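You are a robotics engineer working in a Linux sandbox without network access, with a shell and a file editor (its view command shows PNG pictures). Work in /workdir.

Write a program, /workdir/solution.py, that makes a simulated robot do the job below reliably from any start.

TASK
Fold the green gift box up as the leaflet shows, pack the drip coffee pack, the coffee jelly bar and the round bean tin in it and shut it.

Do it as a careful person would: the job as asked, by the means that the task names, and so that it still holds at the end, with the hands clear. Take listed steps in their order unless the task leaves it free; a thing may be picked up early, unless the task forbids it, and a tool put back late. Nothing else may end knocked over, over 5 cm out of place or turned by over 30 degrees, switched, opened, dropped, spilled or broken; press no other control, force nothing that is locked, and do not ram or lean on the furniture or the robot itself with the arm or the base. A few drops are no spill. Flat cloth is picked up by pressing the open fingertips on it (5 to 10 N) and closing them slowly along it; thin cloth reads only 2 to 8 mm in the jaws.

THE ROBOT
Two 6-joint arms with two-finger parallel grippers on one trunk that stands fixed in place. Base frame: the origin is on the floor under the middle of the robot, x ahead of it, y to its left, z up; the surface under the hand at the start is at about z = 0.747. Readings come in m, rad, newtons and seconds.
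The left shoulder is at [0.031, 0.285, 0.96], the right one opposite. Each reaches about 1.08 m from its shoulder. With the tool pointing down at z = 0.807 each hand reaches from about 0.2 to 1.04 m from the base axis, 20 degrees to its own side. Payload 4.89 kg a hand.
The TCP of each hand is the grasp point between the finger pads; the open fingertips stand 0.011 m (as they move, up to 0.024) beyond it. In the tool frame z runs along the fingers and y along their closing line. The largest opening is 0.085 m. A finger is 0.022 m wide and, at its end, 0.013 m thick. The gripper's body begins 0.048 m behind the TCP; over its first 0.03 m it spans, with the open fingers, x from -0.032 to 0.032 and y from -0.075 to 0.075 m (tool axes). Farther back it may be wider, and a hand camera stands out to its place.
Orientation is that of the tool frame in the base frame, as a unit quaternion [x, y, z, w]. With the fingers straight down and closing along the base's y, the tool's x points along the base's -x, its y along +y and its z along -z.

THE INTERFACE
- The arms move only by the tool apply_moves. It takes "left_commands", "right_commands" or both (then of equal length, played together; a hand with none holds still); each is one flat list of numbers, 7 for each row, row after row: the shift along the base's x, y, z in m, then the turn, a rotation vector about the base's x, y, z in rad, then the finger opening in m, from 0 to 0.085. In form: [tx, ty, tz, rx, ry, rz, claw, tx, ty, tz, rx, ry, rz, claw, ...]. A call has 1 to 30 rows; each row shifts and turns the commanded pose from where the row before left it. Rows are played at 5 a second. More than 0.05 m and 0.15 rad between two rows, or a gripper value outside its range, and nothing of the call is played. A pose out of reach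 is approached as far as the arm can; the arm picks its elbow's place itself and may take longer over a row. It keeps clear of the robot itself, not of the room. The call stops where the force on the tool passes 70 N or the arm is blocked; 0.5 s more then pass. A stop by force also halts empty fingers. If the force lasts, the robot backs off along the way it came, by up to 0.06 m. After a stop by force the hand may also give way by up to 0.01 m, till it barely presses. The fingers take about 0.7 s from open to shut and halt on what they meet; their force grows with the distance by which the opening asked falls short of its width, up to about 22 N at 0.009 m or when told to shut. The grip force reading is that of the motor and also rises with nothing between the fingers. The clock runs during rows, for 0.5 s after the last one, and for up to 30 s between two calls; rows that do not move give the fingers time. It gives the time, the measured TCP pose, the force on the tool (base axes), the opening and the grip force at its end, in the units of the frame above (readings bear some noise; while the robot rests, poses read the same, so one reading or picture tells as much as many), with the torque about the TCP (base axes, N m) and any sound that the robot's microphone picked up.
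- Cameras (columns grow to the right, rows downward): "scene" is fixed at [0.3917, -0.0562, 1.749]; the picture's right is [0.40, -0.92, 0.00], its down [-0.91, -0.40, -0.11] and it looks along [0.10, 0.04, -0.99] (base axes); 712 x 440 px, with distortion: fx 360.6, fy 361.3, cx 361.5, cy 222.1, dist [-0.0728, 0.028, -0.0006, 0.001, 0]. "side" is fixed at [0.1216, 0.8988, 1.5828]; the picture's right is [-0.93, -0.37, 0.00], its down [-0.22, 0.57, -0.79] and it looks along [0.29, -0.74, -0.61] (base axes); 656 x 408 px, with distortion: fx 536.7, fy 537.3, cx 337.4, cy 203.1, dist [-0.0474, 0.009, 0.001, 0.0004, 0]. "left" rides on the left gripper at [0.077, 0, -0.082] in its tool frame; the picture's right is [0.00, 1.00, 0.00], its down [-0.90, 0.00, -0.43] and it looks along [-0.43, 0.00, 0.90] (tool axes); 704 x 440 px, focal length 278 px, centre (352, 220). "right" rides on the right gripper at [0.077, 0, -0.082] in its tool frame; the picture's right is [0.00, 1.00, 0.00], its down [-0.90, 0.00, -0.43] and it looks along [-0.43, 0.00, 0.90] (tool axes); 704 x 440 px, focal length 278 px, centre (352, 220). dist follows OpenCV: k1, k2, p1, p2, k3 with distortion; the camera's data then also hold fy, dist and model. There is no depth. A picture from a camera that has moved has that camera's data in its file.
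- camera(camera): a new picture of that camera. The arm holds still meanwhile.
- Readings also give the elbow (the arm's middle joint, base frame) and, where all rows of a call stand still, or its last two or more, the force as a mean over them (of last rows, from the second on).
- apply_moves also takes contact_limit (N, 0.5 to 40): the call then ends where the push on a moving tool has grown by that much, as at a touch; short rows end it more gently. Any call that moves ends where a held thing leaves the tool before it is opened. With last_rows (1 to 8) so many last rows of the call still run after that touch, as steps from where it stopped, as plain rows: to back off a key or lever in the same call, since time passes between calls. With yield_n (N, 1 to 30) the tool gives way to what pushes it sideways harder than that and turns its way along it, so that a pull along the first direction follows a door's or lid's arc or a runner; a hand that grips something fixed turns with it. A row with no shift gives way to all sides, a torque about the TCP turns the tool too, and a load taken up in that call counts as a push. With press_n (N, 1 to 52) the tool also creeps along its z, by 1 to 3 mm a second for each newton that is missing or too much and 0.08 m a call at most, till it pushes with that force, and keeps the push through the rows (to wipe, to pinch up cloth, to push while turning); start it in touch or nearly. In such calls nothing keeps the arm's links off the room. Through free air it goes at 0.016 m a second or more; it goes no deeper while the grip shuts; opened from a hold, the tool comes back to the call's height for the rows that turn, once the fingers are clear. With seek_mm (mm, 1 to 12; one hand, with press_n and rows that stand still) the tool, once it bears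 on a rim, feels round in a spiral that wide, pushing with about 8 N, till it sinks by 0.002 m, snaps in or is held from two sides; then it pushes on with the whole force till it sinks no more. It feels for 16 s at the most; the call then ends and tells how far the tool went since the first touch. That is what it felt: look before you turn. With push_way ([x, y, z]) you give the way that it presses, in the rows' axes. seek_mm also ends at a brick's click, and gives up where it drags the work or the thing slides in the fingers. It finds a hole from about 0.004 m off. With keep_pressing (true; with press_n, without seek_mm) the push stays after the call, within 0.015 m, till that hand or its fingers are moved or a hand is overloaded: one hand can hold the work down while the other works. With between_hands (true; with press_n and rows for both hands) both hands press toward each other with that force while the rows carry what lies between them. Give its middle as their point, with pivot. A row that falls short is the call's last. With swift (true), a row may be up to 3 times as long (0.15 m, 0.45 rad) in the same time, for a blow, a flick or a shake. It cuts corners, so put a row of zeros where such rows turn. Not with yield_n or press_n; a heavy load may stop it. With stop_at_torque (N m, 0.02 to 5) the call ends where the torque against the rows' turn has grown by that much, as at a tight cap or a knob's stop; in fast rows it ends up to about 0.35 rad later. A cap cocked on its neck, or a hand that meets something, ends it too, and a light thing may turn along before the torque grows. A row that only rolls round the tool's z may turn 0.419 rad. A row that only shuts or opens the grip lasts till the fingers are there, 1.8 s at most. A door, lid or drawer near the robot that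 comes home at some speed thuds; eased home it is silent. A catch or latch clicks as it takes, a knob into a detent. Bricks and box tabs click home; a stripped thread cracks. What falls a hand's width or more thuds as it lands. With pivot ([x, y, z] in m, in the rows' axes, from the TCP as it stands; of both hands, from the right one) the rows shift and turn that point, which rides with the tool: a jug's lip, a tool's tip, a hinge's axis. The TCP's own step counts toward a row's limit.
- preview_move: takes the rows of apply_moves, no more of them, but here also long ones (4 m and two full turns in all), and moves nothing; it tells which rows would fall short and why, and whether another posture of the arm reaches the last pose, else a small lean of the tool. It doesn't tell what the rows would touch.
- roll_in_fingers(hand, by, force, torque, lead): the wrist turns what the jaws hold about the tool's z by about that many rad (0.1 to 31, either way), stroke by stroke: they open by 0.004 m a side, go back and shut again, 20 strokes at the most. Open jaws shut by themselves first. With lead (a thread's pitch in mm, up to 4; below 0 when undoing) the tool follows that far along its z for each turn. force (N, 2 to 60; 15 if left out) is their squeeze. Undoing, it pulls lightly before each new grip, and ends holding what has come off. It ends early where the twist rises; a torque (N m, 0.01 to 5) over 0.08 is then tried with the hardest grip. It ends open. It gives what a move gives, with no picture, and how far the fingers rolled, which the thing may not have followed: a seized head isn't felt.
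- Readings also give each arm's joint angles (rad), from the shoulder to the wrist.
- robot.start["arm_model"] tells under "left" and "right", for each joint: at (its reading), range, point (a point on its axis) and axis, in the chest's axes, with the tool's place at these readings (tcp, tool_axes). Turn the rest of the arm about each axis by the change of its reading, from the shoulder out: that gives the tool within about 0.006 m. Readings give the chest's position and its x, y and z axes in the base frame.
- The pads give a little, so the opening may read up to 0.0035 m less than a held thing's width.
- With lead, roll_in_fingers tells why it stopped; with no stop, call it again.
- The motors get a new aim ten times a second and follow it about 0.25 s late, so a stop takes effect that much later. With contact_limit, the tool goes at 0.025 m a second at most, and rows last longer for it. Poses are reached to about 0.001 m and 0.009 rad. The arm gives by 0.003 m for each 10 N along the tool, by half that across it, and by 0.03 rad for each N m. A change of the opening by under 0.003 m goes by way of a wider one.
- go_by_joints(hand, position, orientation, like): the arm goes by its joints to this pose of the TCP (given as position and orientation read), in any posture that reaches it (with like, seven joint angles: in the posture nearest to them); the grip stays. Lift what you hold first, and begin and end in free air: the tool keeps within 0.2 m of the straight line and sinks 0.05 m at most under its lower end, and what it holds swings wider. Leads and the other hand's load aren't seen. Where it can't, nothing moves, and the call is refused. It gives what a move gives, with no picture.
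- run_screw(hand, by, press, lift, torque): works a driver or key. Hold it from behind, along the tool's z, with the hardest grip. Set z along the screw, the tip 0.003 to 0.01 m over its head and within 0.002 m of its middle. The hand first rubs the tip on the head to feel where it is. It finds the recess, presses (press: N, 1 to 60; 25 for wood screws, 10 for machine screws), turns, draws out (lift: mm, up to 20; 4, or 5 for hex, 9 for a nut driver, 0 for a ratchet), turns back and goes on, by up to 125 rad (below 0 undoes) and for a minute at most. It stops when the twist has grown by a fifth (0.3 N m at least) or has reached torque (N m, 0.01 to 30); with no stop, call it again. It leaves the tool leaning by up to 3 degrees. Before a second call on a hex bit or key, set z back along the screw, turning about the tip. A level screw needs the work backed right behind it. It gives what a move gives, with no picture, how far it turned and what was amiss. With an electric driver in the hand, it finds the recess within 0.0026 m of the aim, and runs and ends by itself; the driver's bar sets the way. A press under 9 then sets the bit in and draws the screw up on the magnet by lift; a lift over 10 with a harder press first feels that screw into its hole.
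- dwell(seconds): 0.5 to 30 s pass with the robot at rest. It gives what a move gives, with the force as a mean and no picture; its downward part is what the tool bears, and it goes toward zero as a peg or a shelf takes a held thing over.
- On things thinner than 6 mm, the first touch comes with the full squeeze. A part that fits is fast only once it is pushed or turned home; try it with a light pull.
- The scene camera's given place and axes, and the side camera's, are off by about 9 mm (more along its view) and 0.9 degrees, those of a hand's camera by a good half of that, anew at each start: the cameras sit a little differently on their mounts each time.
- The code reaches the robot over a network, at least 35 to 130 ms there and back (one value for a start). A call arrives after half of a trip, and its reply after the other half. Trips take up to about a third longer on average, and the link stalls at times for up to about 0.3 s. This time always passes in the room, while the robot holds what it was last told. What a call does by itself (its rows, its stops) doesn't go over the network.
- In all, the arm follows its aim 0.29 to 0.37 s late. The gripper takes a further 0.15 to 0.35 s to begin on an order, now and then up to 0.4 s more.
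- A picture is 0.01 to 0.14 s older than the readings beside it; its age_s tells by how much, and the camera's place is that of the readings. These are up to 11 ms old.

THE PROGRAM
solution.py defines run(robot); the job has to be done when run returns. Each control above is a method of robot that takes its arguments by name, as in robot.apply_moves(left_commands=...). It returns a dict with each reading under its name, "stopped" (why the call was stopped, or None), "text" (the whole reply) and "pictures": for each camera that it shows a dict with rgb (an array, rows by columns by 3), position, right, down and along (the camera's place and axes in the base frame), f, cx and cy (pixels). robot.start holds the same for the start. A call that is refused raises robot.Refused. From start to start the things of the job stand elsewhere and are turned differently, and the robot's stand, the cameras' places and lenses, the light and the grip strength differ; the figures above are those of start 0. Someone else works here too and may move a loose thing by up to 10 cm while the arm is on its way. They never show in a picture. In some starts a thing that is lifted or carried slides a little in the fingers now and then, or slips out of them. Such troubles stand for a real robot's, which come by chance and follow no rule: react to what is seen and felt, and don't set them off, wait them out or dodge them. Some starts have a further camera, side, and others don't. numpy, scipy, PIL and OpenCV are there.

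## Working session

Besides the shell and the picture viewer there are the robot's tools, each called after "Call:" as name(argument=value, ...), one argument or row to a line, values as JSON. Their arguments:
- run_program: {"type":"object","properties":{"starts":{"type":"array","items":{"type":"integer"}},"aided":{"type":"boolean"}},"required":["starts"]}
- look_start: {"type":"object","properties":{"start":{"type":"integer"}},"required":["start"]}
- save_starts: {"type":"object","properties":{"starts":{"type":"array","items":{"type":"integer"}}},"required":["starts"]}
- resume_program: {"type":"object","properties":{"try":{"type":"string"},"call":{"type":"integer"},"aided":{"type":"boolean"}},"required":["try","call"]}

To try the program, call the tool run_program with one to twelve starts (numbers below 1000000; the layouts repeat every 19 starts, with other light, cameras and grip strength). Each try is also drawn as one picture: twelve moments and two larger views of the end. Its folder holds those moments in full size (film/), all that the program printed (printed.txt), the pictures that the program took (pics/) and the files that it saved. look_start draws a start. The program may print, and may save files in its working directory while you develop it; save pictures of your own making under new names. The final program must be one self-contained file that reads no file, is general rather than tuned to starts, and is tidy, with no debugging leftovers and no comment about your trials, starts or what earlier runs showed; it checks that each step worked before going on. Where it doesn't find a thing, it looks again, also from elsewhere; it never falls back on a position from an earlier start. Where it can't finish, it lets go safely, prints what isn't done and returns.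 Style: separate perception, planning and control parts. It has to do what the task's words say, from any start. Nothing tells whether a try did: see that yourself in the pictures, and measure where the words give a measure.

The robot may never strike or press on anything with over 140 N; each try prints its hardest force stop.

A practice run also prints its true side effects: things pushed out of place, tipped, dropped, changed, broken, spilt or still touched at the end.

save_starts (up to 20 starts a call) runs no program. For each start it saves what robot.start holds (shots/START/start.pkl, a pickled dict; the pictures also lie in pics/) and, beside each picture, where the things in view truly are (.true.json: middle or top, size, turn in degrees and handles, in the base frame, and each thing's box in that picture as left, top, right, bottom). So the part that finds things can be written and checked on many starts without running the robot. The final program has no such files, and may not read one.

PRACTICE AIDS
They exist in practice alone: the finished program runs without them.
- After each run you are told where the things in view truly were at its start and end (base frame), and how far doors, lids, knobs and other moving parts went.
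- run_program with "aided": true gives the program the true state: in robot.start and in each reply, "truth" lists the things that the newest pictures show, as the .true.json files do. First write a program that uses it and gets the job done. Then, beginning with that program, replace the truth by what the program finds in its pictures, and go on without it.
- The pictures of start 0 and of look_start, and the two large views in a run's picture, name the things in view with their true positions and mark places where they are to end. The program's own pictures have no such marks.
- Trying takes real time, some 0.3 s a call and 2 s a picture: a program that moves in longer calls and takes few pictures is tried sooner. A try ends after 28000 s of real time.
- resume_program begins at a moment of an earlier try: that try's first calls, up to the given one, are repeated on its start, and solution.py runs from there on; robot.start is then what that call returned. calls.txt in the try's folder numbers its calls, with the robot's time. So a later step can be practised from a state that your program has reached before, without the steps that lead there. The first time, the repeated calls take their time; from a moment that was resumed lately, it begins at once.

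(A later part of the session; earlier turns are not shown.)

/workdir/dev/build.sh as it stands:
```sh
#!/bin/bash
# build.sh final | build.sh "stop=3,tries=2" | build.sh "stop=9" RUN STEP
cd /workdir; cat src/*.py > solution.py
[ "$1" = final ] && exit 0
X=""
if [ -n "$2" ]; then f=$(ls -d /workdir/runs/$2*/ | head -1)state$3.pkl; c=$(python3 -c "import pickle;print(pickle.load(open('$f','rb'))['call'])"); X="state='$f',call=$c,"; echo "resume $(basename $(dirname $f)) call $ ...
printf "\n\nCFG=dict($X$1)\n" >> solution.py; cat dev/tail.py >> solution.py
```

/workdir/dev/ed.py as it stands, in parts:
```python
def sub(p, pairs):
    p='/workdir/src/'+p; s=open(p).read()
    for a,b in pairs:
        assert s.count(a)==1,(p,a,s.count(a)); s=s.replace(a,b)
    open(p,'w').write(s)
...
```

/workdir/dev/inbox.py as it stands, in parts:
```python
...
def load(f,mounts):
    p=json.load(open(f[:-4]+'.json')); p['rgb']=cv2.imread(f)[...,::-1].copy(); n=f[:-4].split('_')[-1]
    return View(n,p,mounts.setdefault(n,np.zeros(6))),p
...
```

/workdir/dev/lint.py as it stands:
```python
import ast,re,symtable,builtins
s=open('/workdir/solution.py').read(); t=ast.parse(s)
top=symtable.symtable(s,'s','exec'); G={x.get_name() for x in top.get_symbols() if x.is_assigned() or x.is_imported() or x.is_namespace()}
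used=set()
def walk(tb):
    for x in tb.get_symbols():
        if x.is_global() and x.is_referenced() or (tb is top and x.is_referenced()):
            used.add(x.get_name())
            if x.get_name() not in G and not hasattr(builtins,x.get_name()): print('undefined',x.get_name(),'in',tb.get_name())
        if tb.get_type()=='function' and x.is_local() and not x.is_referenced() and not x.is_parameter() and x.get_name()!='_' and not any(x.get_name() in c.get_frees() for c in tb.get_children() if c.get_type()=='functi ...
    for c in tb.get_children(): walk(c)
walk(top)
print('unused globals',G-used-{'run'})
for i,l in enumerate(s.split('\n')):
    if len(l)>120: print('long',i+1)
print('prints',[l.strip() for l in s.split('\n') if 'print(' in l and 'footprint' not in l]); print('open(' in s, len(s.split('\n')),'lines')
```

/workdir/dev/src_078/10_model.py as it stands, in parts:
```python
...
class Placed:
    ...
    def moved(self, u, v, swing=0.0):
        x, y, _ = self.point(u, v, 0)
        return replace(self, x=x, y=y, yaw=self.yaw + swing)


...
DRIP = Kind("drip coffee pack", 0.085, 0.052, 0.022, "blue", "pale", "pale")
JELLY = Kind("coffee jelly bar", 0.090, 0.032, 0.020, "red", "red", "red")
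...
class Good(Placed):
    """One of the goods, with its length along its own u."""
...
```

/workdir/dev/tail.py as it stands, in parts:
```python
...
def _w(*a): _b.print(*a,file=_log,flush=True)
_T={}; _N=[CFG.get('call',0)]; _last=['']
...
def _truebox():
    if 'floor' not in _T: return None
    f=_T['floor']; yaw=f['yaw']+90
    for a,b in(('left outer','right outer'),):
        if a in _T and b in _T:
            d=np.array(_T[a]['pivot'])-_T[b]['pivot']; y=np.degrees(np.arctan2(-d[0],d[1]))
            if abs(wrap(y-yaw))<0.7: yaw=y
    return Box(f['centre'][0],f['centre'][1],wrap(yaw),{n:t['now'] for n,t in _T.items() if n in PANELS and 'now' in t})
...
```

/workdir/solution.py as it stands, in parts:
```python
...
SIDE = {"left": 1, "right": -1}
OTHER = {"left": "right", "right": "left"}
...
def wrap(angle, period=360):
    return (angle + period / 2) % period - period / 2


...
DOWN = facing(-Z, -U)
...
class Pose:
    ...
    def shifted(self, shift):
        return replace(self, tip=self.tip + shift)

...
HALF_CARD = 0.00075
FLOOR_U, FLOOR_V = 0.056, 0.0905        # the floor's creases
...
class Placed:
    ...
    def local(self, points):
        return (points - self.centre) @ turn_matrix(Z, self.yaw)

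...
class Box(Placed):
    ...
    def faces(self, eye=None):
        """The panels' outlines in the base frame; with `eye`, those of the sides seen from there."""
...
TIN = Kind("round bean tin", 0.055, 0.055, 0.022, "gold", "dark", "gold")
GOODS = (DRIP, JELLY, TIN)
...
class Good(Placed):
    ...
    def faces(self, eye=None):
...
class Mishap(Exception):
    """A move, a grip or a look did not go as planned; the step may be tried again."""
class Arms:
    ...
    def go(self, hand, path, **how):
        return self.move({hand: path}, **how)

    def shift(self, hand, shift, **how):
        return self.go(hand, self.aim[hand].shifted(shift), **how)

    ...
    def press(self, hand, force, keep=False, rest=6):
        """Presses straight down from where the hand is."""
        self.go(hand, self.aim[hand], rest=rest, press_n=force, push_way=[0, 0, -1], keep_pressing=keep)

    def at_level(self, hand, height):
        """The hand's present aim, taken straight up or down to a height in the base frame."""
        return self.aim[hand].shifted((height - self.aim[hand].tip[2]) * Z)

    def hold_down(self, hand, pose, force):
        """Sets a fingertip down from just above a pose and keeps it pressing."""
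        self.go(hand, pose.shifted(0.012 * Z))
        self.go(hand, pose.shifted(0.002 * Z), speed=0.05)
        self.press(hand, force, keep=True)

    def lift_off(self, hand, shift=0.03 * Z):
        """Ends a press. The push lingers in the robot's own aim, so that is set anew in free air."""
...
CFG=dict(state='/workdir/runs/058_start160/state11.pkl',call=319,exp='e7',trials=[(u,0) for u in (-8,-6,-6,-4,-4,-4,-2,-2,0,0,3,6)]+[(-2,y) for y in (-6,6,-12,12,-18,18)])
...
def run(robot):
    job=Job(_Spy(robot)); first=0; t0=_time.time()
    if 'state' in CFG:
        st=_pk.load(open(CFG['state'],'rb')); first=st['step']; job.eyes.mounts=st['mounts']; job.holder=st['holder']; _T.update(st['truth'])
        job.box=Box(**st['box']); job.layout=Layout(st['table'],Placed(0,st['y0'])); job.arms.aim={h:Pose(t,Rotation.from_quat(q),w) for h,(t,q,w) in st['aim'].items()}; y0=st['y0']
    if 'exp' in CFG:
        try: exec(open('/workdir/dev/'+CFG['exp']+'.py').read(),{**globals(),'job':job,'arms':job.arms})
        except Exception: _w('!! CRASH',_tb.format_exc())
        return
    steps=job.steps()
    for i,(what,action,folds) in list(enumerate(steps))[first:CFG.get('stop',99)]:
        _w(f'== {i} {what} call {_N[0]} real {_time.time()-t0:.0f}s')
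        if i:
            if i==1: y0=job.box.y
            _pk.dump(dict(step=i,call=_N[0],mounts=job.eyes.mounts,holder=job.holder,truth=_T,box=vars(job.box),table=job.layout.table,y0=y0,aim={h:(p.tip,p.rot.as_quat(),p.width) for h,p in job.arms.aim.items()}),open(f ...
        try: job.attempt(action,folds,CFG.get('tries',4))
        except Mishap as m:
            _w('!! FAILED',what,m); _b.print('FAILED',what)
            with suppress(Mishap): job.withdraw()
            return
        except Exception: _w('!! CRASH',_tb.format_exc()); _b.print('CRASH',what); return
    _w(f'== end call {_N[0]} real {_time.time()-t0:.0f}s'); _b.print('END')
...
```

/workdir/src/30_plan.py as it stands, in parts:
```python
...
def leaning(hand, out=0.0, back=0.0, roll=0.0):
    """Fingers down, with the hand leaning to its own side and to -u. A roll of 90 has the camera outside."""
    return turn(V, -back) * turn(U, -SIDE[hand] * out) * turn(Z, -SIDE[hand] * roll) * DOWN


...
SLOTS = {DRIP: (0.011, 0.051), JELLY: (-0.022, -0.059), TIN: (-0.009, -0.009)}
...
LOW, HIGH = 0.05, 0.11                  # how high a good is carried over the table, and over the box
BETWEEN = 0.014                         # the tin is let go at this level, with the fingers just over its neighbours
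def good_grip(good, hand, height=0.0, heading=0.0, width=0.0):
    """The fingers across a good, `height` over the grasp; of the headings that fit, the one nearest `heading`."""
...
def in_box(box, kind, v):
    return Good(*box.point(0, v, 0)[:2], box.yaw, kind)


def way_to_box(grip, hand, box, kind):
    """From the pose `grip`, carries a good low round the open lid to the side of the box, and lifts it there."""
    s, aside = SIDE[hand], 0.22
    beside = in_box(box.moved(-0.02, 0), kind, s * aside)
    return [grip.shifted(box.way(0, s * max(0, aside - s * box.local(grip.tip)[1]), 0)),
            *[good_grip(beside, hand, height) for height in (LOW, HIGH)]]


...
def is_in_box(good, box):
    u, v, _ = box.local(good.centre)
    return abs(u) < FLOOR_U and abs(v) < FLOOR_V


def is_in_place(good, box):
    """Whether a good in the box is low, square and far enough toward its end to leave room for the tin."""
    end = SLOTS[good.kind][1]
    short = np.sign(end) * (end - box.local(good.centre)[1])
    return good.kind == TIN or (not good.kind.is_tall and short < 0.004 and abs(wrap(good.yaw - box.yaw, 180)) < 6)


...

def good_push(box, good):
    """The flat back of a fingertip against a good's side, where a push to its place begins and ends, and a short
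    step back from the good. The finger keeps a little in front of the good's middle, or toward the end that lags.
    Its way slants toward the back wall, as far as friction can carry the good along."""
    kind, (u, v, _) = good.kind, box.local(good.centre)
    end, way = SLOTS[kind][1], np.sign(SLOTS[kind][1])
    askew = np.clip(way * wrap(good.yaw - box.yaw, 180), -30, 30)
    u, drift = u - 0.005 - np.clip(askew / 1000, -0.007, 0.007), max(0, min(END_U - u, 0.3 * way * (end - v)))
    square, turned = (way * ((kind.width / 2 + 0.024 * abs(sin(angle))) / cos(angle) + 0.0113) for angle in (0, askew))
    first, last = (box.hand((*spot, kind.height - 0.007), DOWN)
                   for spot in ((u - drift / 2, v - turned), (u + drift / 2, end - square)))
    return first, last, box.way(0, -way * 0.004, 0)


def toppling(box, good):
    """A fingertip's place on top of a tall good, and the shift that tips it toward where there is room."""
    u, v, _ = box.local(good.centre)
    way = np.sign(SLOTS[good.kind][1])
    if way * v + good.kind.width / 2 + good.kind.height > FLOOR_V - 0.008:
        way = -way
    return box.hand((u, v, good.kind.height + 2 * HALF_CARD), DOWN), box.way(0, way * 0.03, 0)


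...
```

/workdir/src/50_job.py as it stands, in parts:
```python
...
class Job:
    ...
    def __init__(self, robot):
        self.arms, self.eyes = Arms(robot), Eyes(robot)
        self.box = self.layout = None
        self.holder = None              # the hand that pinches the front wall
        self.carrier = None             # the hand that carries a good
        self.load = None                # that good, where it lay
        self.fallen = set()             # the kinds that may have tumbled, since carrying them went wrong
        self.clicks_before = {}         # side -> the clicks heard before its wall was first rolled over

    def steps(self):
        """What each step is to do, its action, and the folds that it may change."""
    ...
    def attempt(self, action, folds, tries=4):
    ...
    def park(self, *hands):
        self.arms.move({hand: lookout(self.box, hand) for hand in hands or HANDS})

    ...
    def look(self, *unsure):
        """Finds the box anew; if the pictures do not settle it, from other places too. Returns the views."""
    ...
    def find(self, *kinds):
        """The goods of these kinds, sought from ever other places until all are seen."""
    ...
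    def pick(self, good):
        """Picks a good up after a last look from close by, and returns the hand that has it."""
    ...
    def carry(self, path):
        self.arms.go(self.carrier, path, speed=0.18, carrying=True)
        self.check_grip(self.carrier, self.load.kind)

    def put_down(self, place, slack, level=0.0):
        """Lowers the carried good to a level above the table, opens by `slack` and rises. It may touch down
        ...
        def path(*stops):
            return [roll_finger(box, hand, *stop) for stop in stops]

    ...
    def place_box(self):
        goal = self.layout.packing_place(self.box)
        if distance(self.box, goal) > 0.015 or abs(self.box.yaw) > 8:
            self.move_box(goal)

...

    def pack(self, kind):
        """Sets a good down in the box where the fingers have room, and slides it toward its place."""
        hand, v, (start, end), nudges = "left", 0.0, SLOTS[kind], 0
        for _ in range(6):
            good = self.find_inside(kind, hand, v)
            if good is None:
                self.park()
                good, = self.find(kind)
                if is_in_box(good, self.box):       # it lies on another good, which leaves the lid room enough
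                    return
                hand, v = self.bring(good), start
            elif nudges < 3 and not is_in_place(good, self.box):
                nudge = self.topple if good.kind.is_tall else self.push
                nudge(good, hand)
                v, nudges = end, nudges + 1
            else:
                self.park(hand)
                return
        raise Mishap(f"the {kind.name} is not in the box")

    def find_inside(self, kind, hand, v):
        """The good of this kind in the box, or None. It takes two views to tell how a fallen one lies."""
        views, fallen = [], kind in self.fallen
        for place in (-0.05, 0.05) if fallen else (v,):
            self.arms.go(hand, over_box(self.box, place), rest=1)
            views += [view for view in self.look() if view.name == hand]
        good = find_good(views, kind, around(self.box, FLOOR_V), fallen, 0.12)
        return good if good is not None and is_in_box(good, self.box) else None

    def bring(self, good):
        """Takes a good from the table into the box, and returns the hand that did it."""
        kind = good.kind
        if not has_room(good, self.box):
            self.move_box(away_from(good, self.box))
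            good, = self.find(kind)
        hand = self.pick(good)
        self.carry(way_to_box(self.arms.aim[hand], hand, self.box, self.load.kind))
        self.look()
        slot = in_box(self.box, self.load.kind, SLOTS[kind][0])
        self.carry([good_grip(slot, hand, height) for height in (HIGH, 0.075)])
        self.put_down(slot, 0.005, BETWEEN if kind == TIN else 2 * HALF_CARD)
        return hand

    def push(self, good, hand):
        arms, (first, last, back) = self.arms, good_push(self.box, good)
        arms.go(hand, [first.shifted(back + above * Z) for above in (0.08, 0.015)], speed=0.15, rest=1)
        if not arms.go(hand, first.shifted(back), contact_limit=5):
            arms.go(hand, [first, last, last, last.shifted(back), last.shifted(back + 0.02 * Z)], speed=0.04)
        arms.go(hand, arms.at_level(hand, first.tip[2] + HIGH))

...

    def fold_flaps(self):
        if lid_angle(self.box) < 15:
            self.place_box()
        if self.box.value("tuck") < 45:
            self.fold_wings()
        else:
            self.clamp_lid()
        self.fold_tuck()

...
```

```bash
cd /workdir; cat dev/ed.py; cp -r src dev/src_082; cat > /tmp/e.py <<'EOF'
import sys; sys.path.insert(0,'/workdir/dev')
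from ed import *
sub('30_plan.py',[
('''def is_in_place(good, box):
    """Whether a good in the box is low, square and far enough toward its end to leave room for the tin."""
    end = SLOTS[good.kind][1]
    short = np.sign(end) * (end - box.local(good.centre)[1])
    return good.kind == TIN or (not good.kind.is_tall and short < 0.004 and abs(wrap(good.yaw - box.yaw, 180)) < 6)
''','''def slots_from(first, box):
    """The goods' slots, mirrored if the first good has fallen into the other end of the box."""
    s = -1 if box.local(first.centre)[1] < -0.002 else 1
    return {kind: (s * start, s * end) for kind, (start, end) in SLOTS.items()}


def is_in_place(good, box, end):
    """Whether a good in the box is square and far enough toward its end to leave room for the tin."""
    short = np.sign(end) * (end - box.local(good.centre)[1])
    return good.kind == TIN or (short < 0.004 and abs(wrap(good.yaw - box.yaw, 180)) < 6)


def is_under_tuck(good, box):
    """Whether a good is so near the front wall that the tuck flap could come down on it."""
    return box.local(good.faces()[0])[:, 0].min() < 0.007 - FLOOR_U
'''),
('''def good_push(box, good):''','''def good_push(box, good, end):'''),
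('''    kind, (u, v, _) = good.kind, box.local(good.centre)
    end, way = SLOTS[kind][1], np.sign(SLOTS[kind][1])
''','''    kind, way, (u, v, _) = good.kind, np.sign(end), box.local(good.centre)
'''),
('''def toppling(box, good):
    """A fingertip's place on top of a tall good, and the shift that tips it toward where there is room."""
    u, v, _ = box.local(good.centre)
    way = np.sign(SLOTS[good.kind][1])
    if way * v + good.kind.width / 2 + good.kind.height > FLOOR_V - 0.008:
        way = -way
    return box.hand((u, v, good.kind.height + 2 * HALF_CARD), DOWN), box.way(0, way * 0.03, 0)
''','''def good_top(box, good):
    """A fingertip on top of a good, as near its middle as the knuckles have room between the side walls."""
    u, v, _ = box.local(good.centre)
    room = 0.05 + good.kind.is_tall * 0.025
    return box.hand((u, np.clip(v, -room, room), good.kind.height + 2 * HALF_CARD), DOWN)


def toppling(box, good, end):
    """The shift of a tall good's top that tips it toward its end, or else to where there is room."""
    way = np.sign(end)
    if way * box.local(good.centre)[1] + good.kind.width / 2 + good.kind.height > FLOOR_V - 0.008:
        way = -way
    return box.way(0, way * 0.03, 0)


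def rim_hold(box, hand):
    """A fingertip on top of a side wall, leaning away from the other hand's work in the box."""
    return box.hand((0, SIDE[hand] * 0.088, 0.068), leaning(hand, 35, 12))
'''),
])
s=open('/workdir/src/50_job.py').read()
a=s.index('    def pack(self, kind):'); b=s.index('    def find_inside(')
s=s[:a]+'''    def pack(self, kind):
        """Sets a good down in the box where the fingers have room, and slides it to its place."""
        hand, v, nudges = "left", 0.0, 0
        for _ in range(8):
            good = self.find_inside(kind, hand, v)
            if good is None:
                self.park()
                good, = self.find(kind)
                if is_in_box(good, self.box):       # it lies on another good, which leaves the lid room enough
                    return
                hand, v = self.bring(good), self.slots[kind][0]
                continue
            if kind == GOODS[0]:
                self.slots = slots_from(good, self.box)
            v, nudges = self.slots[kind][1], nudges + 1
            if nudges > 5 or not self.nudge(good, hand, v):
                self.park(hand)
                return
        raise Mishap(f"the {kind.name} is not in the box")

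'''+s[b:]
a=s.index('    def push(self, good, hand):'); b=s.index('    def fold_flaps(')
s=s[:a]+'''    def nudge(self, good, hand, end):
        """Does what a good in the box needs most, and returns whether it needed anything."""
        if good.kind.is_tall:                       # a push would only lean it on the wall
            self.drag(hand, good, toppling(self.box, good, end), 4)
        elif is_under_tuck(good, self.box):
            self.draw_back(good)
        elif not is_in_place(good, self.box, end):
            self.push(good, hand, end)
        else:
            return False
        return True

    def push(self, good, hand, end):
        arms, (first, last, back) = self.arms, good_push(self.box, good, end)
        arms.go(hand, [first.shifted(back + above * Z) for above in (0.08, 0.015)], speed=0.15, rest=1)
        if not arms.go(hand, first.shifted(back), contact_limit=5):
            arms.go(hand, [first, last, last, last.shifted(back), last.shifted(back + 0.02 * Z)], speed=0.04)
        arms.go(hand, arms.at_level(hand, first.tip[2] + HIGH))

    def drag(self, hand, good, shift, force):
        """Takes a good's top along under a fingertip."""
        arms, top = self.arms, good_top(self.box, good)
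        arms.go(hand, [top.shifted(above * Z) for above in (0.1, 0.025)], rest=1)
        arms.go(hand, top.shifted(0.002 * Z), contact_limit=4)
        arms.press(hand, force)
        arms.shift(hand, shift, speed=0.03, rest=3, press_n=force, push_way=[0, 0, -1])
        arms.lift_off(hand, HIGH * Z)

    def draw_back(self, good):
        """Drags a good away from the front wall. The other hand holds the box, which would slide instead."""
        arms, hand = self.arms, "left" if self.box.local(good.centre)[1] > 0 else "right"
        other, hold = OTHER[hand], rim_hold(self.box, OTHER[hand])
        self.park()
        arms.go(other, hold.shifted(0.1 * Z))
        arms.hold_down(other, hold, 12)
        self.drag(hand, good, self.box.way(0.012, 0, 0), 3)
        arms.lift_off(other, 0.1 * Z)
        self.park()

'''+s[b:]
s=s.replace("slot = in_box(self.box, self.load.kind, SLOTS[kind][0])","slot = in_box(self.box, self.load.kind, self.slots[kind][0])")
s=s.replace('''        self.fallen = set() ''','''        self.slots = SLOTS              # where the goods go in the box
        self.fallen = set() ''')
open('/workdir/src/50_job.py','w').write(s)
EOF
python3 /tmp/e.py; dev/build.sh final; python3 dev/lint.py | grep -v "unused local"; grep -n "SLOTS\|slots" solution.py; cat dev/s.sh; grep -n "== 1[1-5]" runs/081_start307/log.txt runs/074_start265/log.txt runs/058_start160/log.txt; ls runs/078_start307 runs/081_start307
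```

```text
def sub(p, pairs):
    p='/workdir/src/'+p; s=open(p).read()
    for a,b in pairs:
        assert s.count(a)==1,(p,a,s.count(a)); s=s.replace(a,b)
    open(p,'w').write(s)
def between(p,a,b):
    s=open('/workdir/src/'+p).read(); i=s.index(a); return s[i:s.index(b,i)]
unused globals set()
prints ['print(f"Trouble: {mishap}.")', 'print(f"Could not {what}: {mishap}.")', 'print("Not done: " + "; ".join(what for what, _, _ in steps[done:]) + ".")', 'print("The box is folded, packed and shut.")']
False 1774 lines
836:SLOTS = {DRIP: (0.011, 0.051), JELLY: (-0.022, -0.059), TIN: (-0.009, -0.009)}
881:def slots_from(first, box):
882:    """The goods' slots, mirrored if the first good has fallen into the other end of the box."""
884:    return {kind: (s * start, s * end) for kind, (start, end) in SLOTS.items()}
1150:        self.slots = SLOTS              # where the goods go in the box
1578:                hand, v = self.bring(good), self.slots[kind][0]
1581:                self.slots = slots_from(good, self.box)
1582:            v, nudges = self.slots[kind][1], nudges + 1
1606:        slot = in_box(self.box, self.load.kind, self.slots[kind][0])
#!/bin/bash
# s.sh RUN : summary
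for d in /workdir/runs/$1*/; do echo "#### $(basename $d)"; grep -E "^(==|!!|   >>|Trace|\w*Error)|none|FAR" $d/log.txt | grep -vE "hardest|left the tool|heard: click|GOOD.*none" | cut -c1-${W:-170} | awk '/^==/{printf "%s%s@%s ",(p?"":""),$2,$(NF-2);p=1;next}{if(p)print "";p=0;print}'; echo; done
runs/058_start160/log.txt:269:== 11 slide the box into place call 319 real 1199s
runs/058_start160/log.txt:270:== 12 pack the drip coffee pack call 319 real 1199s
runs/058_start160/log.txt:302:== 13 pack the coffee jelly bar call 357 real 1287s
runs/058_start160/log.txt:334:== 14 pack the round bean tin call 395 real 1407s
runs/058_start160/log.txt:359:== 15 fold the lid's wings and tuck flap call 425 real 1490s
runs/078_start307:
calls.txt
film
film.png
pics
printed.txt
solution.py

runs/081_start307:
calls.txt
film
film.png
log.txt
pics
printed.txt
solution.py
```

```bash
cd /workdir; cat > /tmp/e.py <<'EOF'
import sys; sys.path.insert(0,'/workdir/dev')
from ed import *
sub('30_plan.py',[("    room = 0.05 + good.kind.is_tall * 0.025\n","    room = np.interp(good.kind.height, [0.022, 0.052], [0.05, 0.07])\n")])
EOF
python3 /tmp/e.py
cat > dev/e8.py <<'EOF'
arms=job.arms
def show(tag,K):
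    b=_truebox(); t=_T[K.name]; g=Good(*t['centre'][:2],b.yaw+wrap(t['yaw']-b.yaw,180),K); l=b.local(g.centre)
    _w('TRIAL',tag,K.name,f'u {l[0]*1e3:.0f} v {l[1]*1e3:.0f} yaw {g.yaw-b.yaw:.0f} front {b.local(g.faces()[0])[:,0].min()*1e3:.1f}'); return b,g
def put(K,u,v,yaw,job=job):
    job.park(); h=job.pick(job.find(K)[0]); job.carry(way_to_box(job.arms.aim[h],h,job.box,K)); job.look()
    s=in_box(job.box,K,v).moved(u,0,yaw); job.carry([good_grip(s,h,z) for z in (HIGH,0.075)]); job.put_down(s,0.005,BETWEEN if K==TIN else 0.0015); job.park()
job.place_box()
put(DRIP,-0.009,-0.016,0); job.pack(DRIP); show('packed',DRIP); _w('SLOTS',job.slots.values())
put(JELLY,-0.006,0.024,CFG.get('yaw',14)); job.pack(JELLY); show('packed',JELLY)
put(TIN,-0.024,0.009,0); job.pack(TIN); show('packed',TIN); show('end',DRIP); show('end',JELLY)
for what,action,folds in job.steps()[15:]:
    _w('==',what); job.attempt(action,folds)
_w('!! END')
EOF
dev/build.sh "exp='e8'" 058_start160 11
```

```text
resume 058_start160 call 319
```

Call:
resume_program(
  try="058_start160",
  call=319,
  aided=true,
)

```text
start 160: the program ran to its end; ended at 812 s after 200 calls; force stops 0; side effects: none; picture: runs/083_start160/film.png
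truly, at the start (base frame, m): green gift box middle [0.707, 0.159, 0.748], turned -61.0 degrees; drip coffee pack middle [0.71, 0.468, 0.758], turned -36.0 degrees; green gift box inside top [0.71, 0.161, 0.749], turned -61.0 degrees; coffee jelly bar middle [0.882, 0.33, 0.759], turned -61.0 degrees; round bean tin middle [0.702, -0.23, 0.758], turned -28.0 degrees; green gift box right front ear middle [0.687, 0.018, 0.748], turned to -0.0 degrees (shut 90.0, open 0.0); green gift box front wall middle [0.63, 0.116, 0.748], turned to 0.0 degrees (shut 90.0, open 0.0); green gift box right outer wall middle [0.767, 0.052, 0.748], turned to -0.0 degrees (shut 90.0, open 0.0); green gift box right wall top middle [0.784, 0.022, 0.748], turned to -0.0 degrees (shut 90.0, open 0.0); green gift box left inner wall middle [0.613, 0.326, 0.748], turned to -0.0 degrees (shut 90.0, open 0.0); green gift box right inner wall middle [0.8, -0.007, 0.748], turned to -0.0 degrees (shut 90.0, open 0.0); green gift box left wall top middle [0.63, 0.296, 0.748], turned to -0.0 degrees (shut 90.0, open 0.0); green gift box left back ear middle [0.726, 0.3, 0.748], turned to 0.0 degrees (shut 90.0, open 0.0); green gift box left outer wall middle [0.646, 0.267, 0.748], turned to 0.0 degrees (shut 90.0, open 0.0); green gift box left lid wing middle [0.808, 0.339, 0.748], turned to 0.0 degrees (shut 90.0, open 0.0); green gift box left front ear middle [0.576, 0.216, 0.748], turned to 0.0 degrees (shut 90.0, open 0.0)
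truly, at the end (base frame, m): green gift box middle [0.608, 0.069, 0.748], turned -92.0 degrees; drip coffee pack middle [0.606, 0.018, 0.76], turned -3.0 degrees; coffee jelly bar middle [0.614, 0.129, 0.759], turned -9.0 degrees; round bean tin middle [0.592, 0.077, 0.76], turned -30.0 degrees; green gift box right wall top middle [0.605, -0.02, 0.812], turned to 89.1 degrees (shut 90.0, open 0.0); green gift box left wall top middle [0.612, 0.158, 0.812], turned to 89.1 degrees (shut 90.0, open 0.0); green gift box right lid wing middle [0.606, -0.014, 0.788], turned to 89.0 degrees (shut 90.0, open 0.0); green gift box left lid wing middle [0.612, 0.152, 0.788], turned to 89.0 degrees (shut 90.0, open 0.0); green gift box right outer wall middle [0.605, -0.022, 0.78], turned to 89.6 degrees (shut 90.0, open 0.0); green gift box left outer wall middle [0.612, 0.16, 0.78], turned to 89.6 degrees (shut 90.0, open 0.0); green gift box right inner wall middle [0.605, -0.017, 0.781], turned to 90.3 degrees (shut 90.0, open 0.0); green gift box left inner wall middle [0.612, 0.155, 0.781], turned to 90.2 degrees (shut 90.0, open 0.0); green gift box left front ear middle [0.58, 0.159, 0.779], turned to 89.5 degrees (shut 90.0, open 0.0); green gift box right front ear middle [0.573, -0.018, 0.779], turned to 89.5 degrees (shut 90.0, open 0.0); green gift box lid middle [0.61, 0.069, 0.812], turned to 90.3 degrees (shut 90.0, open 0.0); green gift box tuck flap middle [0.555, 0.071, 0.784], turned to 89.1 degrees (shut 90.0, open 0.0)
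truly, parts that move: green gift box right front ear turns from 90 (shut) to 0 (open) degrees: -0 at the start, -0 to 89.6 on the way, 89.5 at the end; green gift box front wall turns from 90 (shut) to 0 (open) degrees: 0 at the start, 0 to 89 on the way, 88.8 at the end; green gift box right outer wall turns from 90 (shut) to 0 (open) degrees: -0 at the start, -0 to 90 on the way, 89.6 at the end; green gift box right wall top turns from 90 (shut) to 0 (open) degrees: -0 at the start, -0 to 89.1 on the way, 89.1 at the end; green gift box left inner wall turns from 90 (shut) to 0 (open) degrees: -0 at the start, -0 to 90.3 on the way, 90.2 at the end; green gift box right inner wall turns from 90 (shut) to 0 (open) degrees: -0 at the start, -0 to 90.4 on the way, 90.3 at the end; green gift box left wall top turns from 90 (shut) to 0 (open) degrees: -0 at the start, -0 to 89.1 on the way, 89.1 at the end; green gift box left back ear turns from 90 (shut) to 0 (open) degrees: 0 at the start, 0 to 89.5 on the way, 89.5 at the end
```

```bash
cd /workdir; grep -vE "^LOOK|hardest" runs/083_start160/log.txt | cut -c1-170 | head -150 | grep -vE "park|carry|pick|put_down"; grep -E "TRIAL|!!" runs/083_start160/log.txt
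```

```text
GOOD 323 coffee (712,470,-36) q0.87 e(2.4,1.7,0)
GOOD 325 coffee (713,467,-36) q0.96 e(2.8,-0.9,-0)
GOOD 327 coffee (715,466,-36) q0.90 e(4.6,-1.8,0)
  342 529s find_inside:1592<pack:1572 L[1,0,0]w0.0 
GOOD 345 coffee (598,53,0) q0.76 e(2.4,-0.3,0)
  347 534s draw_back:1644<nudge:1616 L[1,-1,-1]w0.0 
  348 535s draw_back:1645<nudge:1616 L[0,0,-1]w0.0 
  349 536s draw_back:1645<nudge:1616 L[-1,0,0]w0.0 
  350 538s draw_back:1645<nudge:1616 L[-2,0,12]w0.0 
  351 541s drag:1633<draw_back:1646 R[0,0,0]w0.3 
  352 542s drag:1634<draw_back:1646 R[0,1,0]w0.3 
  353 544s drag:1635<draw_back:1646 R[0,0,4]w0.3 
  354 546s drag:1636<draw_back:1646 R[-1,0,4]w0.3 cof=(600,53,13,0,0)
  355 547s drag:1637<draw_back:1646 R[0,0,0]w0.3 
  356 548s drag:1637<draw_back:1646 R[-1,0,0]w0.3 
  357 550s draw_back:1647<nudge:1616 L[0,0,0]w0.0 
  358 550s draw_back:1647<nudge:1616 L[0,1,0]w0.0 
  360 555s find_inside:1592<pack:1572 L[0,0,0]w0.0 
GOOD 363 coffee (602,54,0) q0.73 e(2.0,0.9,0)
  364 558s push:1625<nudge:1618 L[0,0,0]w0.0 
  365 560s push:1626<nudge:1618 L[0,-1,-1]w0.0 
  366 562s push:1627<nudge:1618 L[1,0,0]w0.0 cof=(606,16,13,0,0)
  367 564s push:1628<nudge:1618 L[0,0,0]w0.0 
  368 565s find_inside:1592<pack:1572 L[0,0,0]w0.0 
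GOOD 371 coffee (608,17,-0) q0.38 e(2.4,1.0,-0)
TRIAL packed drip coffee pack u 1 v -52 yaw -0 front -41.9
SLOTS dict_values([(-0.011, -0.051), (0.022, 0.059), (0.009, 0.009)])
GOOD 376 jelly (842,476,4) q0.83 e(-1.0,-0.4,4)
GOOD 378 jelly (844,476,0) q0.95 e(1.0,0.1,0)
GOOD 380 jelly (844,477,-0) q0.94 e(1.1,0.6,-0)
  395 599s find_inside:1592<pack:1572 L[1,1,0]w0.1 
GOOD 398 jelly (600,93,13) q0.83 e(1.7,0.1,-1)
  400 606s draw_back:1644<nudge:1616 R[1,0,0]w0.0 
  401 607s draw_back:1645<nudge:1616 R[-1,1,0]w0.0 
  402 608s draw_back:1645<nudge:1616 R[0,0,0]w0.0 
  403 610s draw_back:1645<nudge:1616 R[-2,-2,13]w0.0 
  404 613s drag:1633<draw_back:1646 L[0,1,0]w0.2 
  405 615s drag:1634<draw_back:1646 L[0,-1,0]w0.2 
  406 617s drag:1635<draw_back:1646 L[1,0,3]w0.2 
  407 618s drag:1636<draw_back:1646 L[-2,1,2]w0.2 jel=(609,93,12,14,0)
  408 620s drag:1637<draw_back:1646 L[0,0,0]w0.2 
  409 621s drag:1637<draw_back:1646 L[0,0,0]w0.2 
  410 622s draw_back:1647<nudge:1616 R[0,-1,0]w0.0 
  411 623s draw_back:1647<nudge:1616 R[1,0,1]w0.0 
  413 628s find_inside:1592<pack:1572 L[-1,1,0]w0.1 
GOOD 416 jelly (610,93,14) q0.78 e(-0.2,-0.2,-0)
  417 632s push:1625<nudge:1618 L[0,0,0]w0.1 
  418 633s push:1626<nudge:1618 L[0,-1,0]w0.1 
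  419 636s push:1627<nudge:1618 L[0,-1,0]w0.1 jel=(609,128,12,-6,0)
  420 637s push:1628<nudge:1618 L[0,0,0]w0.1 
  421 639s find_inside:1592<pack:1572 L[0,1,-1]w0.1 
GOOD 424 jelly (610,129,-5) q0.42 e(0.8,0.6,1)
TRIAL packed coffee jelly bar u 5 v 60 yaw -7 front -41.9
GOOD 429 bean (698,-274,-1) q0.53 e(-1.0,1.1,0)
GOOD 431 bean (700,-275,-6) q0.62 e(1.0,0.0,0)
GOOD 433 bean (699,-274,4) q0.70 e(0.4,1.0,0)
  448 673s find_inside:1592<pack:1572 L[0,-1,-1]w0.1 
GOOD 451 bean (580,75,-4) q0.34 e(0.5,-0.0,0)
  453 680s draw_back:1644<nudge:1616 R[0,0,0]w0.3 
  454 681s draw_back:1645<nudge:1616 R[0,0,0]w0.3 
  455 682s draw_back:1645<nudge:1616 R[0,0,0]w0.3 
  456 684s draw_back:1645<nudge:1616 R[-2,0,10]w0.3 
  457 687s drag:1633<draw_back:1646 L[0,0,0]w0.0 
  458 689s drag:1634<draw_back:1646 L[0,-1,-1]w0.0 
  459 691s drag:1635<draw_back:1646 L[1,0,3]w0.0 
  460 692s drag:1636<draw_back:1646 L[-1,2,4]w0.0 bea=(591,74,13,-27,0)
  461 694s drag:1637<draw_back:1646 L[0,1,-1]w0.0 
  462 695s drag:1637<draw_back:1646 L[0,0,0]w0.0 
  463 696s draw_back:1647<nudge:1616 R[0,0,0]w0.3 
  464 697s draw_back:1647<nudge:1616 R[0,0,0]w0.3 
  466 701s find_inside:1592<pack:1572 L[-1,1,-1]w0.0 
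GOOD 469 bean (592,74,-8) q0.35 e(0.7,-0.1,0)
TRIAL packed round bean tin u -14 v 6 yaw -28 front -41.4
TRIAL end drip coffee pack u 1 v -52 yaw -1 front -41.4
TRIAL end coffee jelly bar u 5 v 60 yaw -7 front -41.9
== fold the lid's wings and tuck flap
  471 709s close_in:1215<fold_wings:1664 L[-1,0,-1]w40.8 R[1,1,-1]w40.0 
  475 712s fold_wings:1677<fold_flaps:1654 L[0,-1,1]w40.8 R[0,0,0]w40.0 
  476 713s fold_wings:1682<fold_flaps:1654 L[0,-2,0]w4.9 R[1,0,1]w4.6 
  477 717s fold_wings:1684<fold_flaps:1654 L[0,0,0]w4.9 R[0,0,-1]w4.6 x=601 rw=93 lw=93 cof=(602,16,13,-1,0) jel=(605,127,12,-6,0) bea=(587,74,13,-28,0)
  478 719s fold_wings:1685<fold_flaps:1654 L[0,2,0]w1.9 R[0,-3,0]w2.0 
  479 722s fold_wings:1688<fold_flaps:1654 L[-1,3,3]w1.9 R[-1,-1,1]w2.0 x=606 cof=(606,17,13,-1,0) jel=(609,128,12,-7,0) bea=(591,74,13,-28,0)
  480 731s fold_wings:1689<fold_flaps:1654  
  481 733s fold_wings:1691<fold_flaps:1654 L[0,3,0]w1.9 R[0,-3,0]w2.0 y=66 lid=37 cof=(608,15,14,-1,0) jel=(611,126,12,-6,0)
  482 734s fold_wings:1692<fold_flaps:1654 L[0,1,0]w30.2 lw=87
  483 735s fold_wings:1692<fold_flaps:1654 L[0,0,-1]w30.2 
  484 737s fold_wings:1692<fold_flaps:1654 L[0,0,0]w30.2 ba=89
  488 743s clamp_lid:1705<fold_wings:1696 L[0,0,-1]w85.2 
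  489 745s clamp_lid:1706<fold_wings:1696 L[0,0,1]w85.2 
  490 747s clamp_lid:1707<fold_wings:1696 L[0,1,0]w57.4 x=611 y=68 yaw=-2 rw=91 cof=(609,17,14,-3,1) jel=(616,128,13,-8,1) bea=(596,75,14,-29,1)
  491 748s fold_wings:1697<fold_flaps:1654 R[0,0,0]w29.8 rw=87
  492 749s fold_wings:1697<fold_flaps:1654 R[1,0,0]w29.8 lw=89
  493 751s fold_wings:1697<fold_flaps:1654 R[0,0,0]w29.8 
  497 757s fold_tuck:1716<fold_flaps:1657 R[0,0,0]w49.8 x=609 cof=(607,17,14,-4,1)
  498 760s fold_tuck:1718<fold_flaps:1657 R[-2,0,0]w50.5 x=607 y=70 yaw=-4 lw=91 tu=142 cof=(603,18,13,-5,1) jel=(614,129,13,-10,1) bea=(591,78,14,-32,1)
  499 767s fold_tuck:1720<fold_flaps:1657  
  500 768s fold_tuck:1721<fold_flaps:1657 R[-1,0,1]w49.8 x=609 y=68 tu=98 cof=(606,17,14,-4,1) bea=(593,76,14,-31,1)
  501 770s fold_tuck:1723<fold_flaps:1657 L[1,0,-1]w72.1 yaw=-2 lw=87 tu=96
  502 773s fold_tuck:1724<fold_flaps:1657 L[0,0,0]w72.1 
TRIAL packed drip coffee pack u 1 v -52 yaw -0 front -41.9
TRIAL packed coffee jelly bar u 5 v 60 yaw -7 front -41.9
TRIAL packed round bean tin u -14 v 6 yaw -28 front -41.4
TRIAL end drip coffee pack u 1 v -52 yaw -1 front -41.4
TRIAL end coffee jelly bar u 5 v 60 yaw -7 front -41.9
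!! END
```

```bash
cd /workdir; dev/build.sh final; python3 dev/lint.py | grep -v "unused local"; cp solution.py dev/final_084.py; rm -rf dev/src_084; cp -r src dev/src_084
```

```text
unused globals set()
prints ['print(f"Trouble: {mishap}.")', 'print(f"Could not {what}: {mishap}.")', 'print("Not done: " + "; ".join(what for what, _, _ in steps[done:]) + ".")', 'print("The box is folded, packed and shut.")']
False 1774 lines
```

Call:
run_program(
  starts=[316,317,318,319,320,321,322,323,324,325,326,327],
)

```text
start 316: the program ran to its end; ended at 758 s after 485 calls; force stops 0; side effects: none; picture: runs/084_start316/film.png
truly, at the start (base frame, m): green gift box middle [0.662, 0.08, 0.748], turned -96.0 degrees; drip coffee pack middle [0.75, 0.351, 0.758], turned -55.0 degrees; green gift box inside top [0.666, 0.08, 0.749], turned -96.0 degrees; coffee jelly bar middle [0.854, 0.253, 0.757], turned 98.0 degrees; round bean tin middle [0.706, -0.396, 0.758], turned 154.0 degrees; green gift box right inner wall middle [0.642, -0.11, 0.748], turned to 0.0 degrees (shut 90.0, open 0.0); green gift box right wall top middle [0.645, -0.076, 0.748], turned to 0.0 degrees (shut 90.0, open 0.0); green gift box right outer wall middle [0.649, -0.042, 0.748], turned to -0.0 degrees (shut 90.0, open 0.0); green gift box left inner wall middle [0.683, 0.27, 0.748], turned to 0.0 degrees (shut 90.0, open 0.0); green gift box right front ear middle [0.564, -0.023, 0.748], turned to -0.0 degrees (shut 90.0, open 0.0); green gift box right back ear middle [0.736, -0.042, 0.748], turned to 0.0 degrees (shut 90.0, open 0.0); green gift box left wall top middle [0.679, 0.236, 0.748], turned to 0.0 degrees (shut 90.0, open 0.0); green gift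 box left outer wall middle [0.675, 0.202, 0.748], turned to -0.0 degrees (shut 90.0, open 0.0); green gift box left front ear middle [0.588, 0.202, 0.748], turned to -0.0 degrees (shut 90.0, open 0.0); green gift box left back ear middle [0.76, 0.183, 0.748], turned to 0.0 degrees (shut 90.0, open 0.0); green gift box right lid wing middle [0.826, -0.045, 0.748], turned to 0.0 degrees (shut 90.0, open 0.0)
truly, at the end (base frame, m): green gift box middle [0.598, 0.063, 0.748], turned -92.0 degrees; drip coffee pack middle [0.602, 0.112, 0.76], turned -3.0 degrees; green gift box inside top [0.602, 0.063, 0.749], turned -92.0 degrees; round bean tin middle [0.599, 0.053, 0.76], turned 151.0 degrees; green gift box right wall top middle [0.595, -0.026, 0.812], turned to 87.4 degrees (shut 90.0, open 0.0); green gift box left wall top middle [0.601, 0.152, 0.812], turned to 88.4 degrees (shut 90.0, open 0.0); green gift box right lid wing middle [0.596, -0.02, 0.787], turned to 89.1 degrees (shut 90.0, open 0.0); green gift box right outer wall middle [0.594, -0.028, 0.78], turned to 89.6 degrees (shut 90.0, open 0.0); green gift box left lid wing middle [0.602, 0.146, 0.787], turned to 89.0 degrees (shut 90.0, open 0.0); green gift box left outer wall middle [0.601, 0.154, 0.78], turned to 89.6 degrees (shut 90.0, open 0.0); green gift box right inner wall middle [0.595, -0.023, 0.781], turned to 92.0 degrees (shut 90.0, open 0.0); green gift box right back ear middle [0.626, -0.027, 0.779], turned to 89.5 degrees (shut 90.0, open 0.0); green gift box left inner wall middle [0.601, 0.149, 0.781], turned to 91.0 degrees (shut 90.0, open 0.0); green gift box left front ear middle [0.569, 0.153, 0.779], turned to 89.5 degrees (shut 90.0, open 0.0); green gift box right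 front ear middle [0.563, -0.024, 0.779], turned to 89.5 degrees (shut 90.0, open 0.0); green gift box left back ear middle [0.632, 0.15, 0.779], turned to 89.5 degrees (shut 90.0, open 0.0)
truly, parts that move: green gift box right inner wall turns from 90 (shut) to 0 (open) degrees: 0 at the start, 0 to 98.2 on the way, 92 at the end; green gift box right wall top turns from 90 (shut) to 0 (open) degrees: 0 at the start, -0.4 to 100.7 on the way, 87.4 at the end; green gift box right outer wall turns from 90 (shut) to 0 (open) degrees: -0 at the start, -0.3 to 91.4 on the way, 89.6 at the end; green gift box left inner wall turns from 90 (shut) to 0 (open) degrees: 0 at the start, 0 to 96.5 on the way, 91 at the end; green gift box right front ear turns from 90 (shut) to 0 (open) degrees: -0 at the start, -0 to 136.7 on the way, 89.5 at the end; green gift box right back ear turns from 90 (shut) to 0 (open) degrees: 0 at the start, 0 to 137.3 on the way, 89.5 at the end; green gift box left wall top turns from 90 (shut) to 0 (open) degrees: 0 at the start, 0 to 103.2 on the way, 88.4 at the end; green gift box left outer wall turns from 90 (shut) to 0 (open) degrees: -0 at the start, -0.3 to 90.3 on the way, 89.6 at the end
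The box is folded, packed and shut.

start 317: the program ran to its end; ended at 762 s after 478 calls; force stops 0; side effects: none; picture: runs/084_start317/film.png
truly, at the start (base frame, m): green gift box middle [0.715, 0.079, 0.748], turned -129.0 degrees; drip coffee pack middle [0.646, 0.267, 0.758], turned -55.0 degrees; green gift box inside top [0.718, 0.076, 0.749], turned -129.0 degrees; coffee jelly bar middle [0.861, 0.333, 0.757], turned -118.0 degrees; round bean tin middle [0.728, -0.373, 0.758], turned -95.0 degrees; green gift box right inner wall middle [0.596, -0.071, 0.748], turned to 0.0 degrees (shut 90.0, open 0.0); green gift box right back ear middle [0.712, -0.064, 0.748], turned to 0.0 degrees (shut 90.0, open 0.0); green gift box right wall top middle [0.617, -0.045, 0.748], turned to 0.0 degrees (shut 90.0, open 0.0); green gift box right lid wing middle [0.786, -0.114, 0.748], turned to 0.0 degrees (shut 90.0, open 0.0); green gift box right outer wall middle [0.638, -0.018, 0.748], turned to -0.0 degrees (shut 90.0, open 0.0); green gift box right front ear middle [0.577, 0.044, 0.748], turned to -0.0 degrees (shut 90.0, open 0.0); green gift box back wall middle [0.784, 0.024, 0.748], turned to -0.0 degrees (shut 90.0, open 0.0); green gift box lid middle [0.852, -0.03, 0.748], turned to -0.0 degrees (shut 90.0, open 0.0); green gift box tuck flap middle [0.917, -0.082, 0.748], turned to -0.0 degrees (shut 90.0, open 0.0); green gift box left front ear middle [0.718, 0.221, 0.748], turned to -0.0 degrees (shut 90.0, open 0.0); green gift box front wall middle [0.646, 0.133, 0.748], turned to 0.0 degrees (shut 90.0, open 0.0)
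truly, at the end (base frame, m): green gift box middle [0.656, 0.071, 0.748], turned -94.0 degrees; coffee jelly bar middle [0.651, 0.011, 0.759], turned 178.0 degrees; round bean tin middle [0.654, 0.063, 0.76], turned -104.0 degrees; green gift box left wall top middle [0.662, 0.159, 0.812], turned to 88.5 degrees (shut 90.0, open 0.0); green gift box right wall top middle [0.65, -0.018, 0.812], turned to 88.5 degrees (shut 90.0, open 0.0); green gift box left lid wing middle [0.662, 0.153, 0.788], turned to 89.0 degrees (shut 90.0, open 0.0); green gift box right lid wing middle [0.652, -0.012, 0.788], turned to 89.0 degrees (shut 90.0, open 0.0); green gift box left outer wall middle [0.662, 0.162, 0.78], turned to 89.6 degrees (shut 90.0, open 0.0); green gift box right outer wall middle [0.65, -0.02, 0.78], turned to 89.6 degrees (shut 90.0, open 0.0); green gift box left front ear middle [0.63, 0.161, 0.779], turned to 89.5 degrees (shut 90.0, open 0.0); green gift box left inner wall middle [0.661, 0.156, 0.781], turned to 90.8 degrees (shut 90.0, open 0.0); green gift box right back ear middle [0.682, -0.02, 0.779], turned to 89.5 degrees (shut 90.0, open 0.0); green gift box right inner wall middle [0.651, -0.015, 0.781], turned to 90.9 degrees (shut 90.0, open 0.0); green gift box right front ear middle [0.619, -0.016, 0.779], turned to 89.5 degrees (shut 90.0, open 0.0); green gift box lid middle [0.658, 0.071, 0.812], turned to 91.1 degrees (shut 90.0, open 0.0); green gift box tuck flap middle [0.603, 0.074, 0.782], turned to 88.3 degrees (shut 90.0, open 0.0)
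truly, parts that move: green gift box right inner wall turns from 90 (shut) to 0 (open) degrees: 0 at the start, 0 to 104.9 on the way, 90.9 at the end; green gift box right back ear turns from 90 (shut) to 0 (open) degrees: 0 at the start, 0 to 140 on the way, 89.5 at the end; green gift box right wall top turns from 90 (shut) to 0 (open) degrees: 0 at the start, -0.4 to 103.1 on the way, 88.5 at the end; green gift box right lid wing turns from 90 (shut) to 0 (open) degrees: 0 at the start, -8.3 to 95.1 on the way, 89 at the end; green gift box right outer wall turns from 90 (shut) to 0 (open) degrees: -0 at the start, -0.4 to 90.4 on the way, 89.6 at the end; green gift box right front ear turns from 90 (shut) to 0 (open) degrees: -0 at the start, -0 to 133.8 on the way, 89.5 at the end; green gift box back wall turns from 90 (shut) to 0 (open) degrees: -0 at the start, -0.1 to 134.6 on the way, 89.2 at the end; green gift box lid turns from 90 (shut) to 0 (open) degrees: -0 at the start, -7.2 to 91.1 on the way, 91.1 at the end
The box is folded, packed and shut.

start 318: the program ran to its end; ended at 759 s after 496 calls; force stops 0; side effects: none; picture: runs/084_start318/film.png
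truly, at the start (base frame, m): green gift box middle [0.748, -0.01, 0.748], turned -36.0 degrees; drip coffee pack middle [0.669, 0.207, 0.758], turned 22.0 degrees; green gift box inside top [0.75, -0.007, 0.749], turned -36.0 degrees; coffee jelly bar middle [0.822, 0.326, 0.757], turned -119.0 degrees; round bean tin middle [0.707, -0.296, 0.758], turned -104.0 degrees; green gift box left lid wing middle [0.765, 0.194, 0.748], turned to 0.0 degrees (shut 90.0, open 0.0); green gift box left back ear middle [0.707, 0.126, 0.748], turned to 0.0 degrees (shut 90.0, open 0.0); green gift box front wall middle [0.696, -0.081, 0.748], turned to 0.0 degrees (shut 90.0, open 0.0); green gift box left front ear middle [0.605, -0.013, 0.748], turned to -0.0 degrees (shut 90.0, open 0.0); green gift box left inner wall middle [0.593, 0.102, 0.748], turned to -0.0 degrees (shut 90.0, open 0.0); green gift box left wall top middle [0.621, 0.082, 0.748], turned to -0.0 degrees (shut 90.0, open 0.0); green gift box left outer wall middle [0.648, 0.062, 0.748], turned to -0.0 degrees (shut 90.0, open 0.0); green gift box right front ear middle [0.788, -0.147, 0.748], turned to -0.0 degrees (shut 90.0, open 0.0); green gift box lid middle [0.851, 0.131, 0.748], turned to -0.0 degrees (shut 90.0, open 0.0); green gift box back wall middle [0.8, 0.061, 0.748], turned to -0.0 degrees (shut 90.0, open 0.0); green gift box tuck flap middle [0.9, 0.198, 0.748], turned to -0.0 degrees (shut 90.0, open 0.0)
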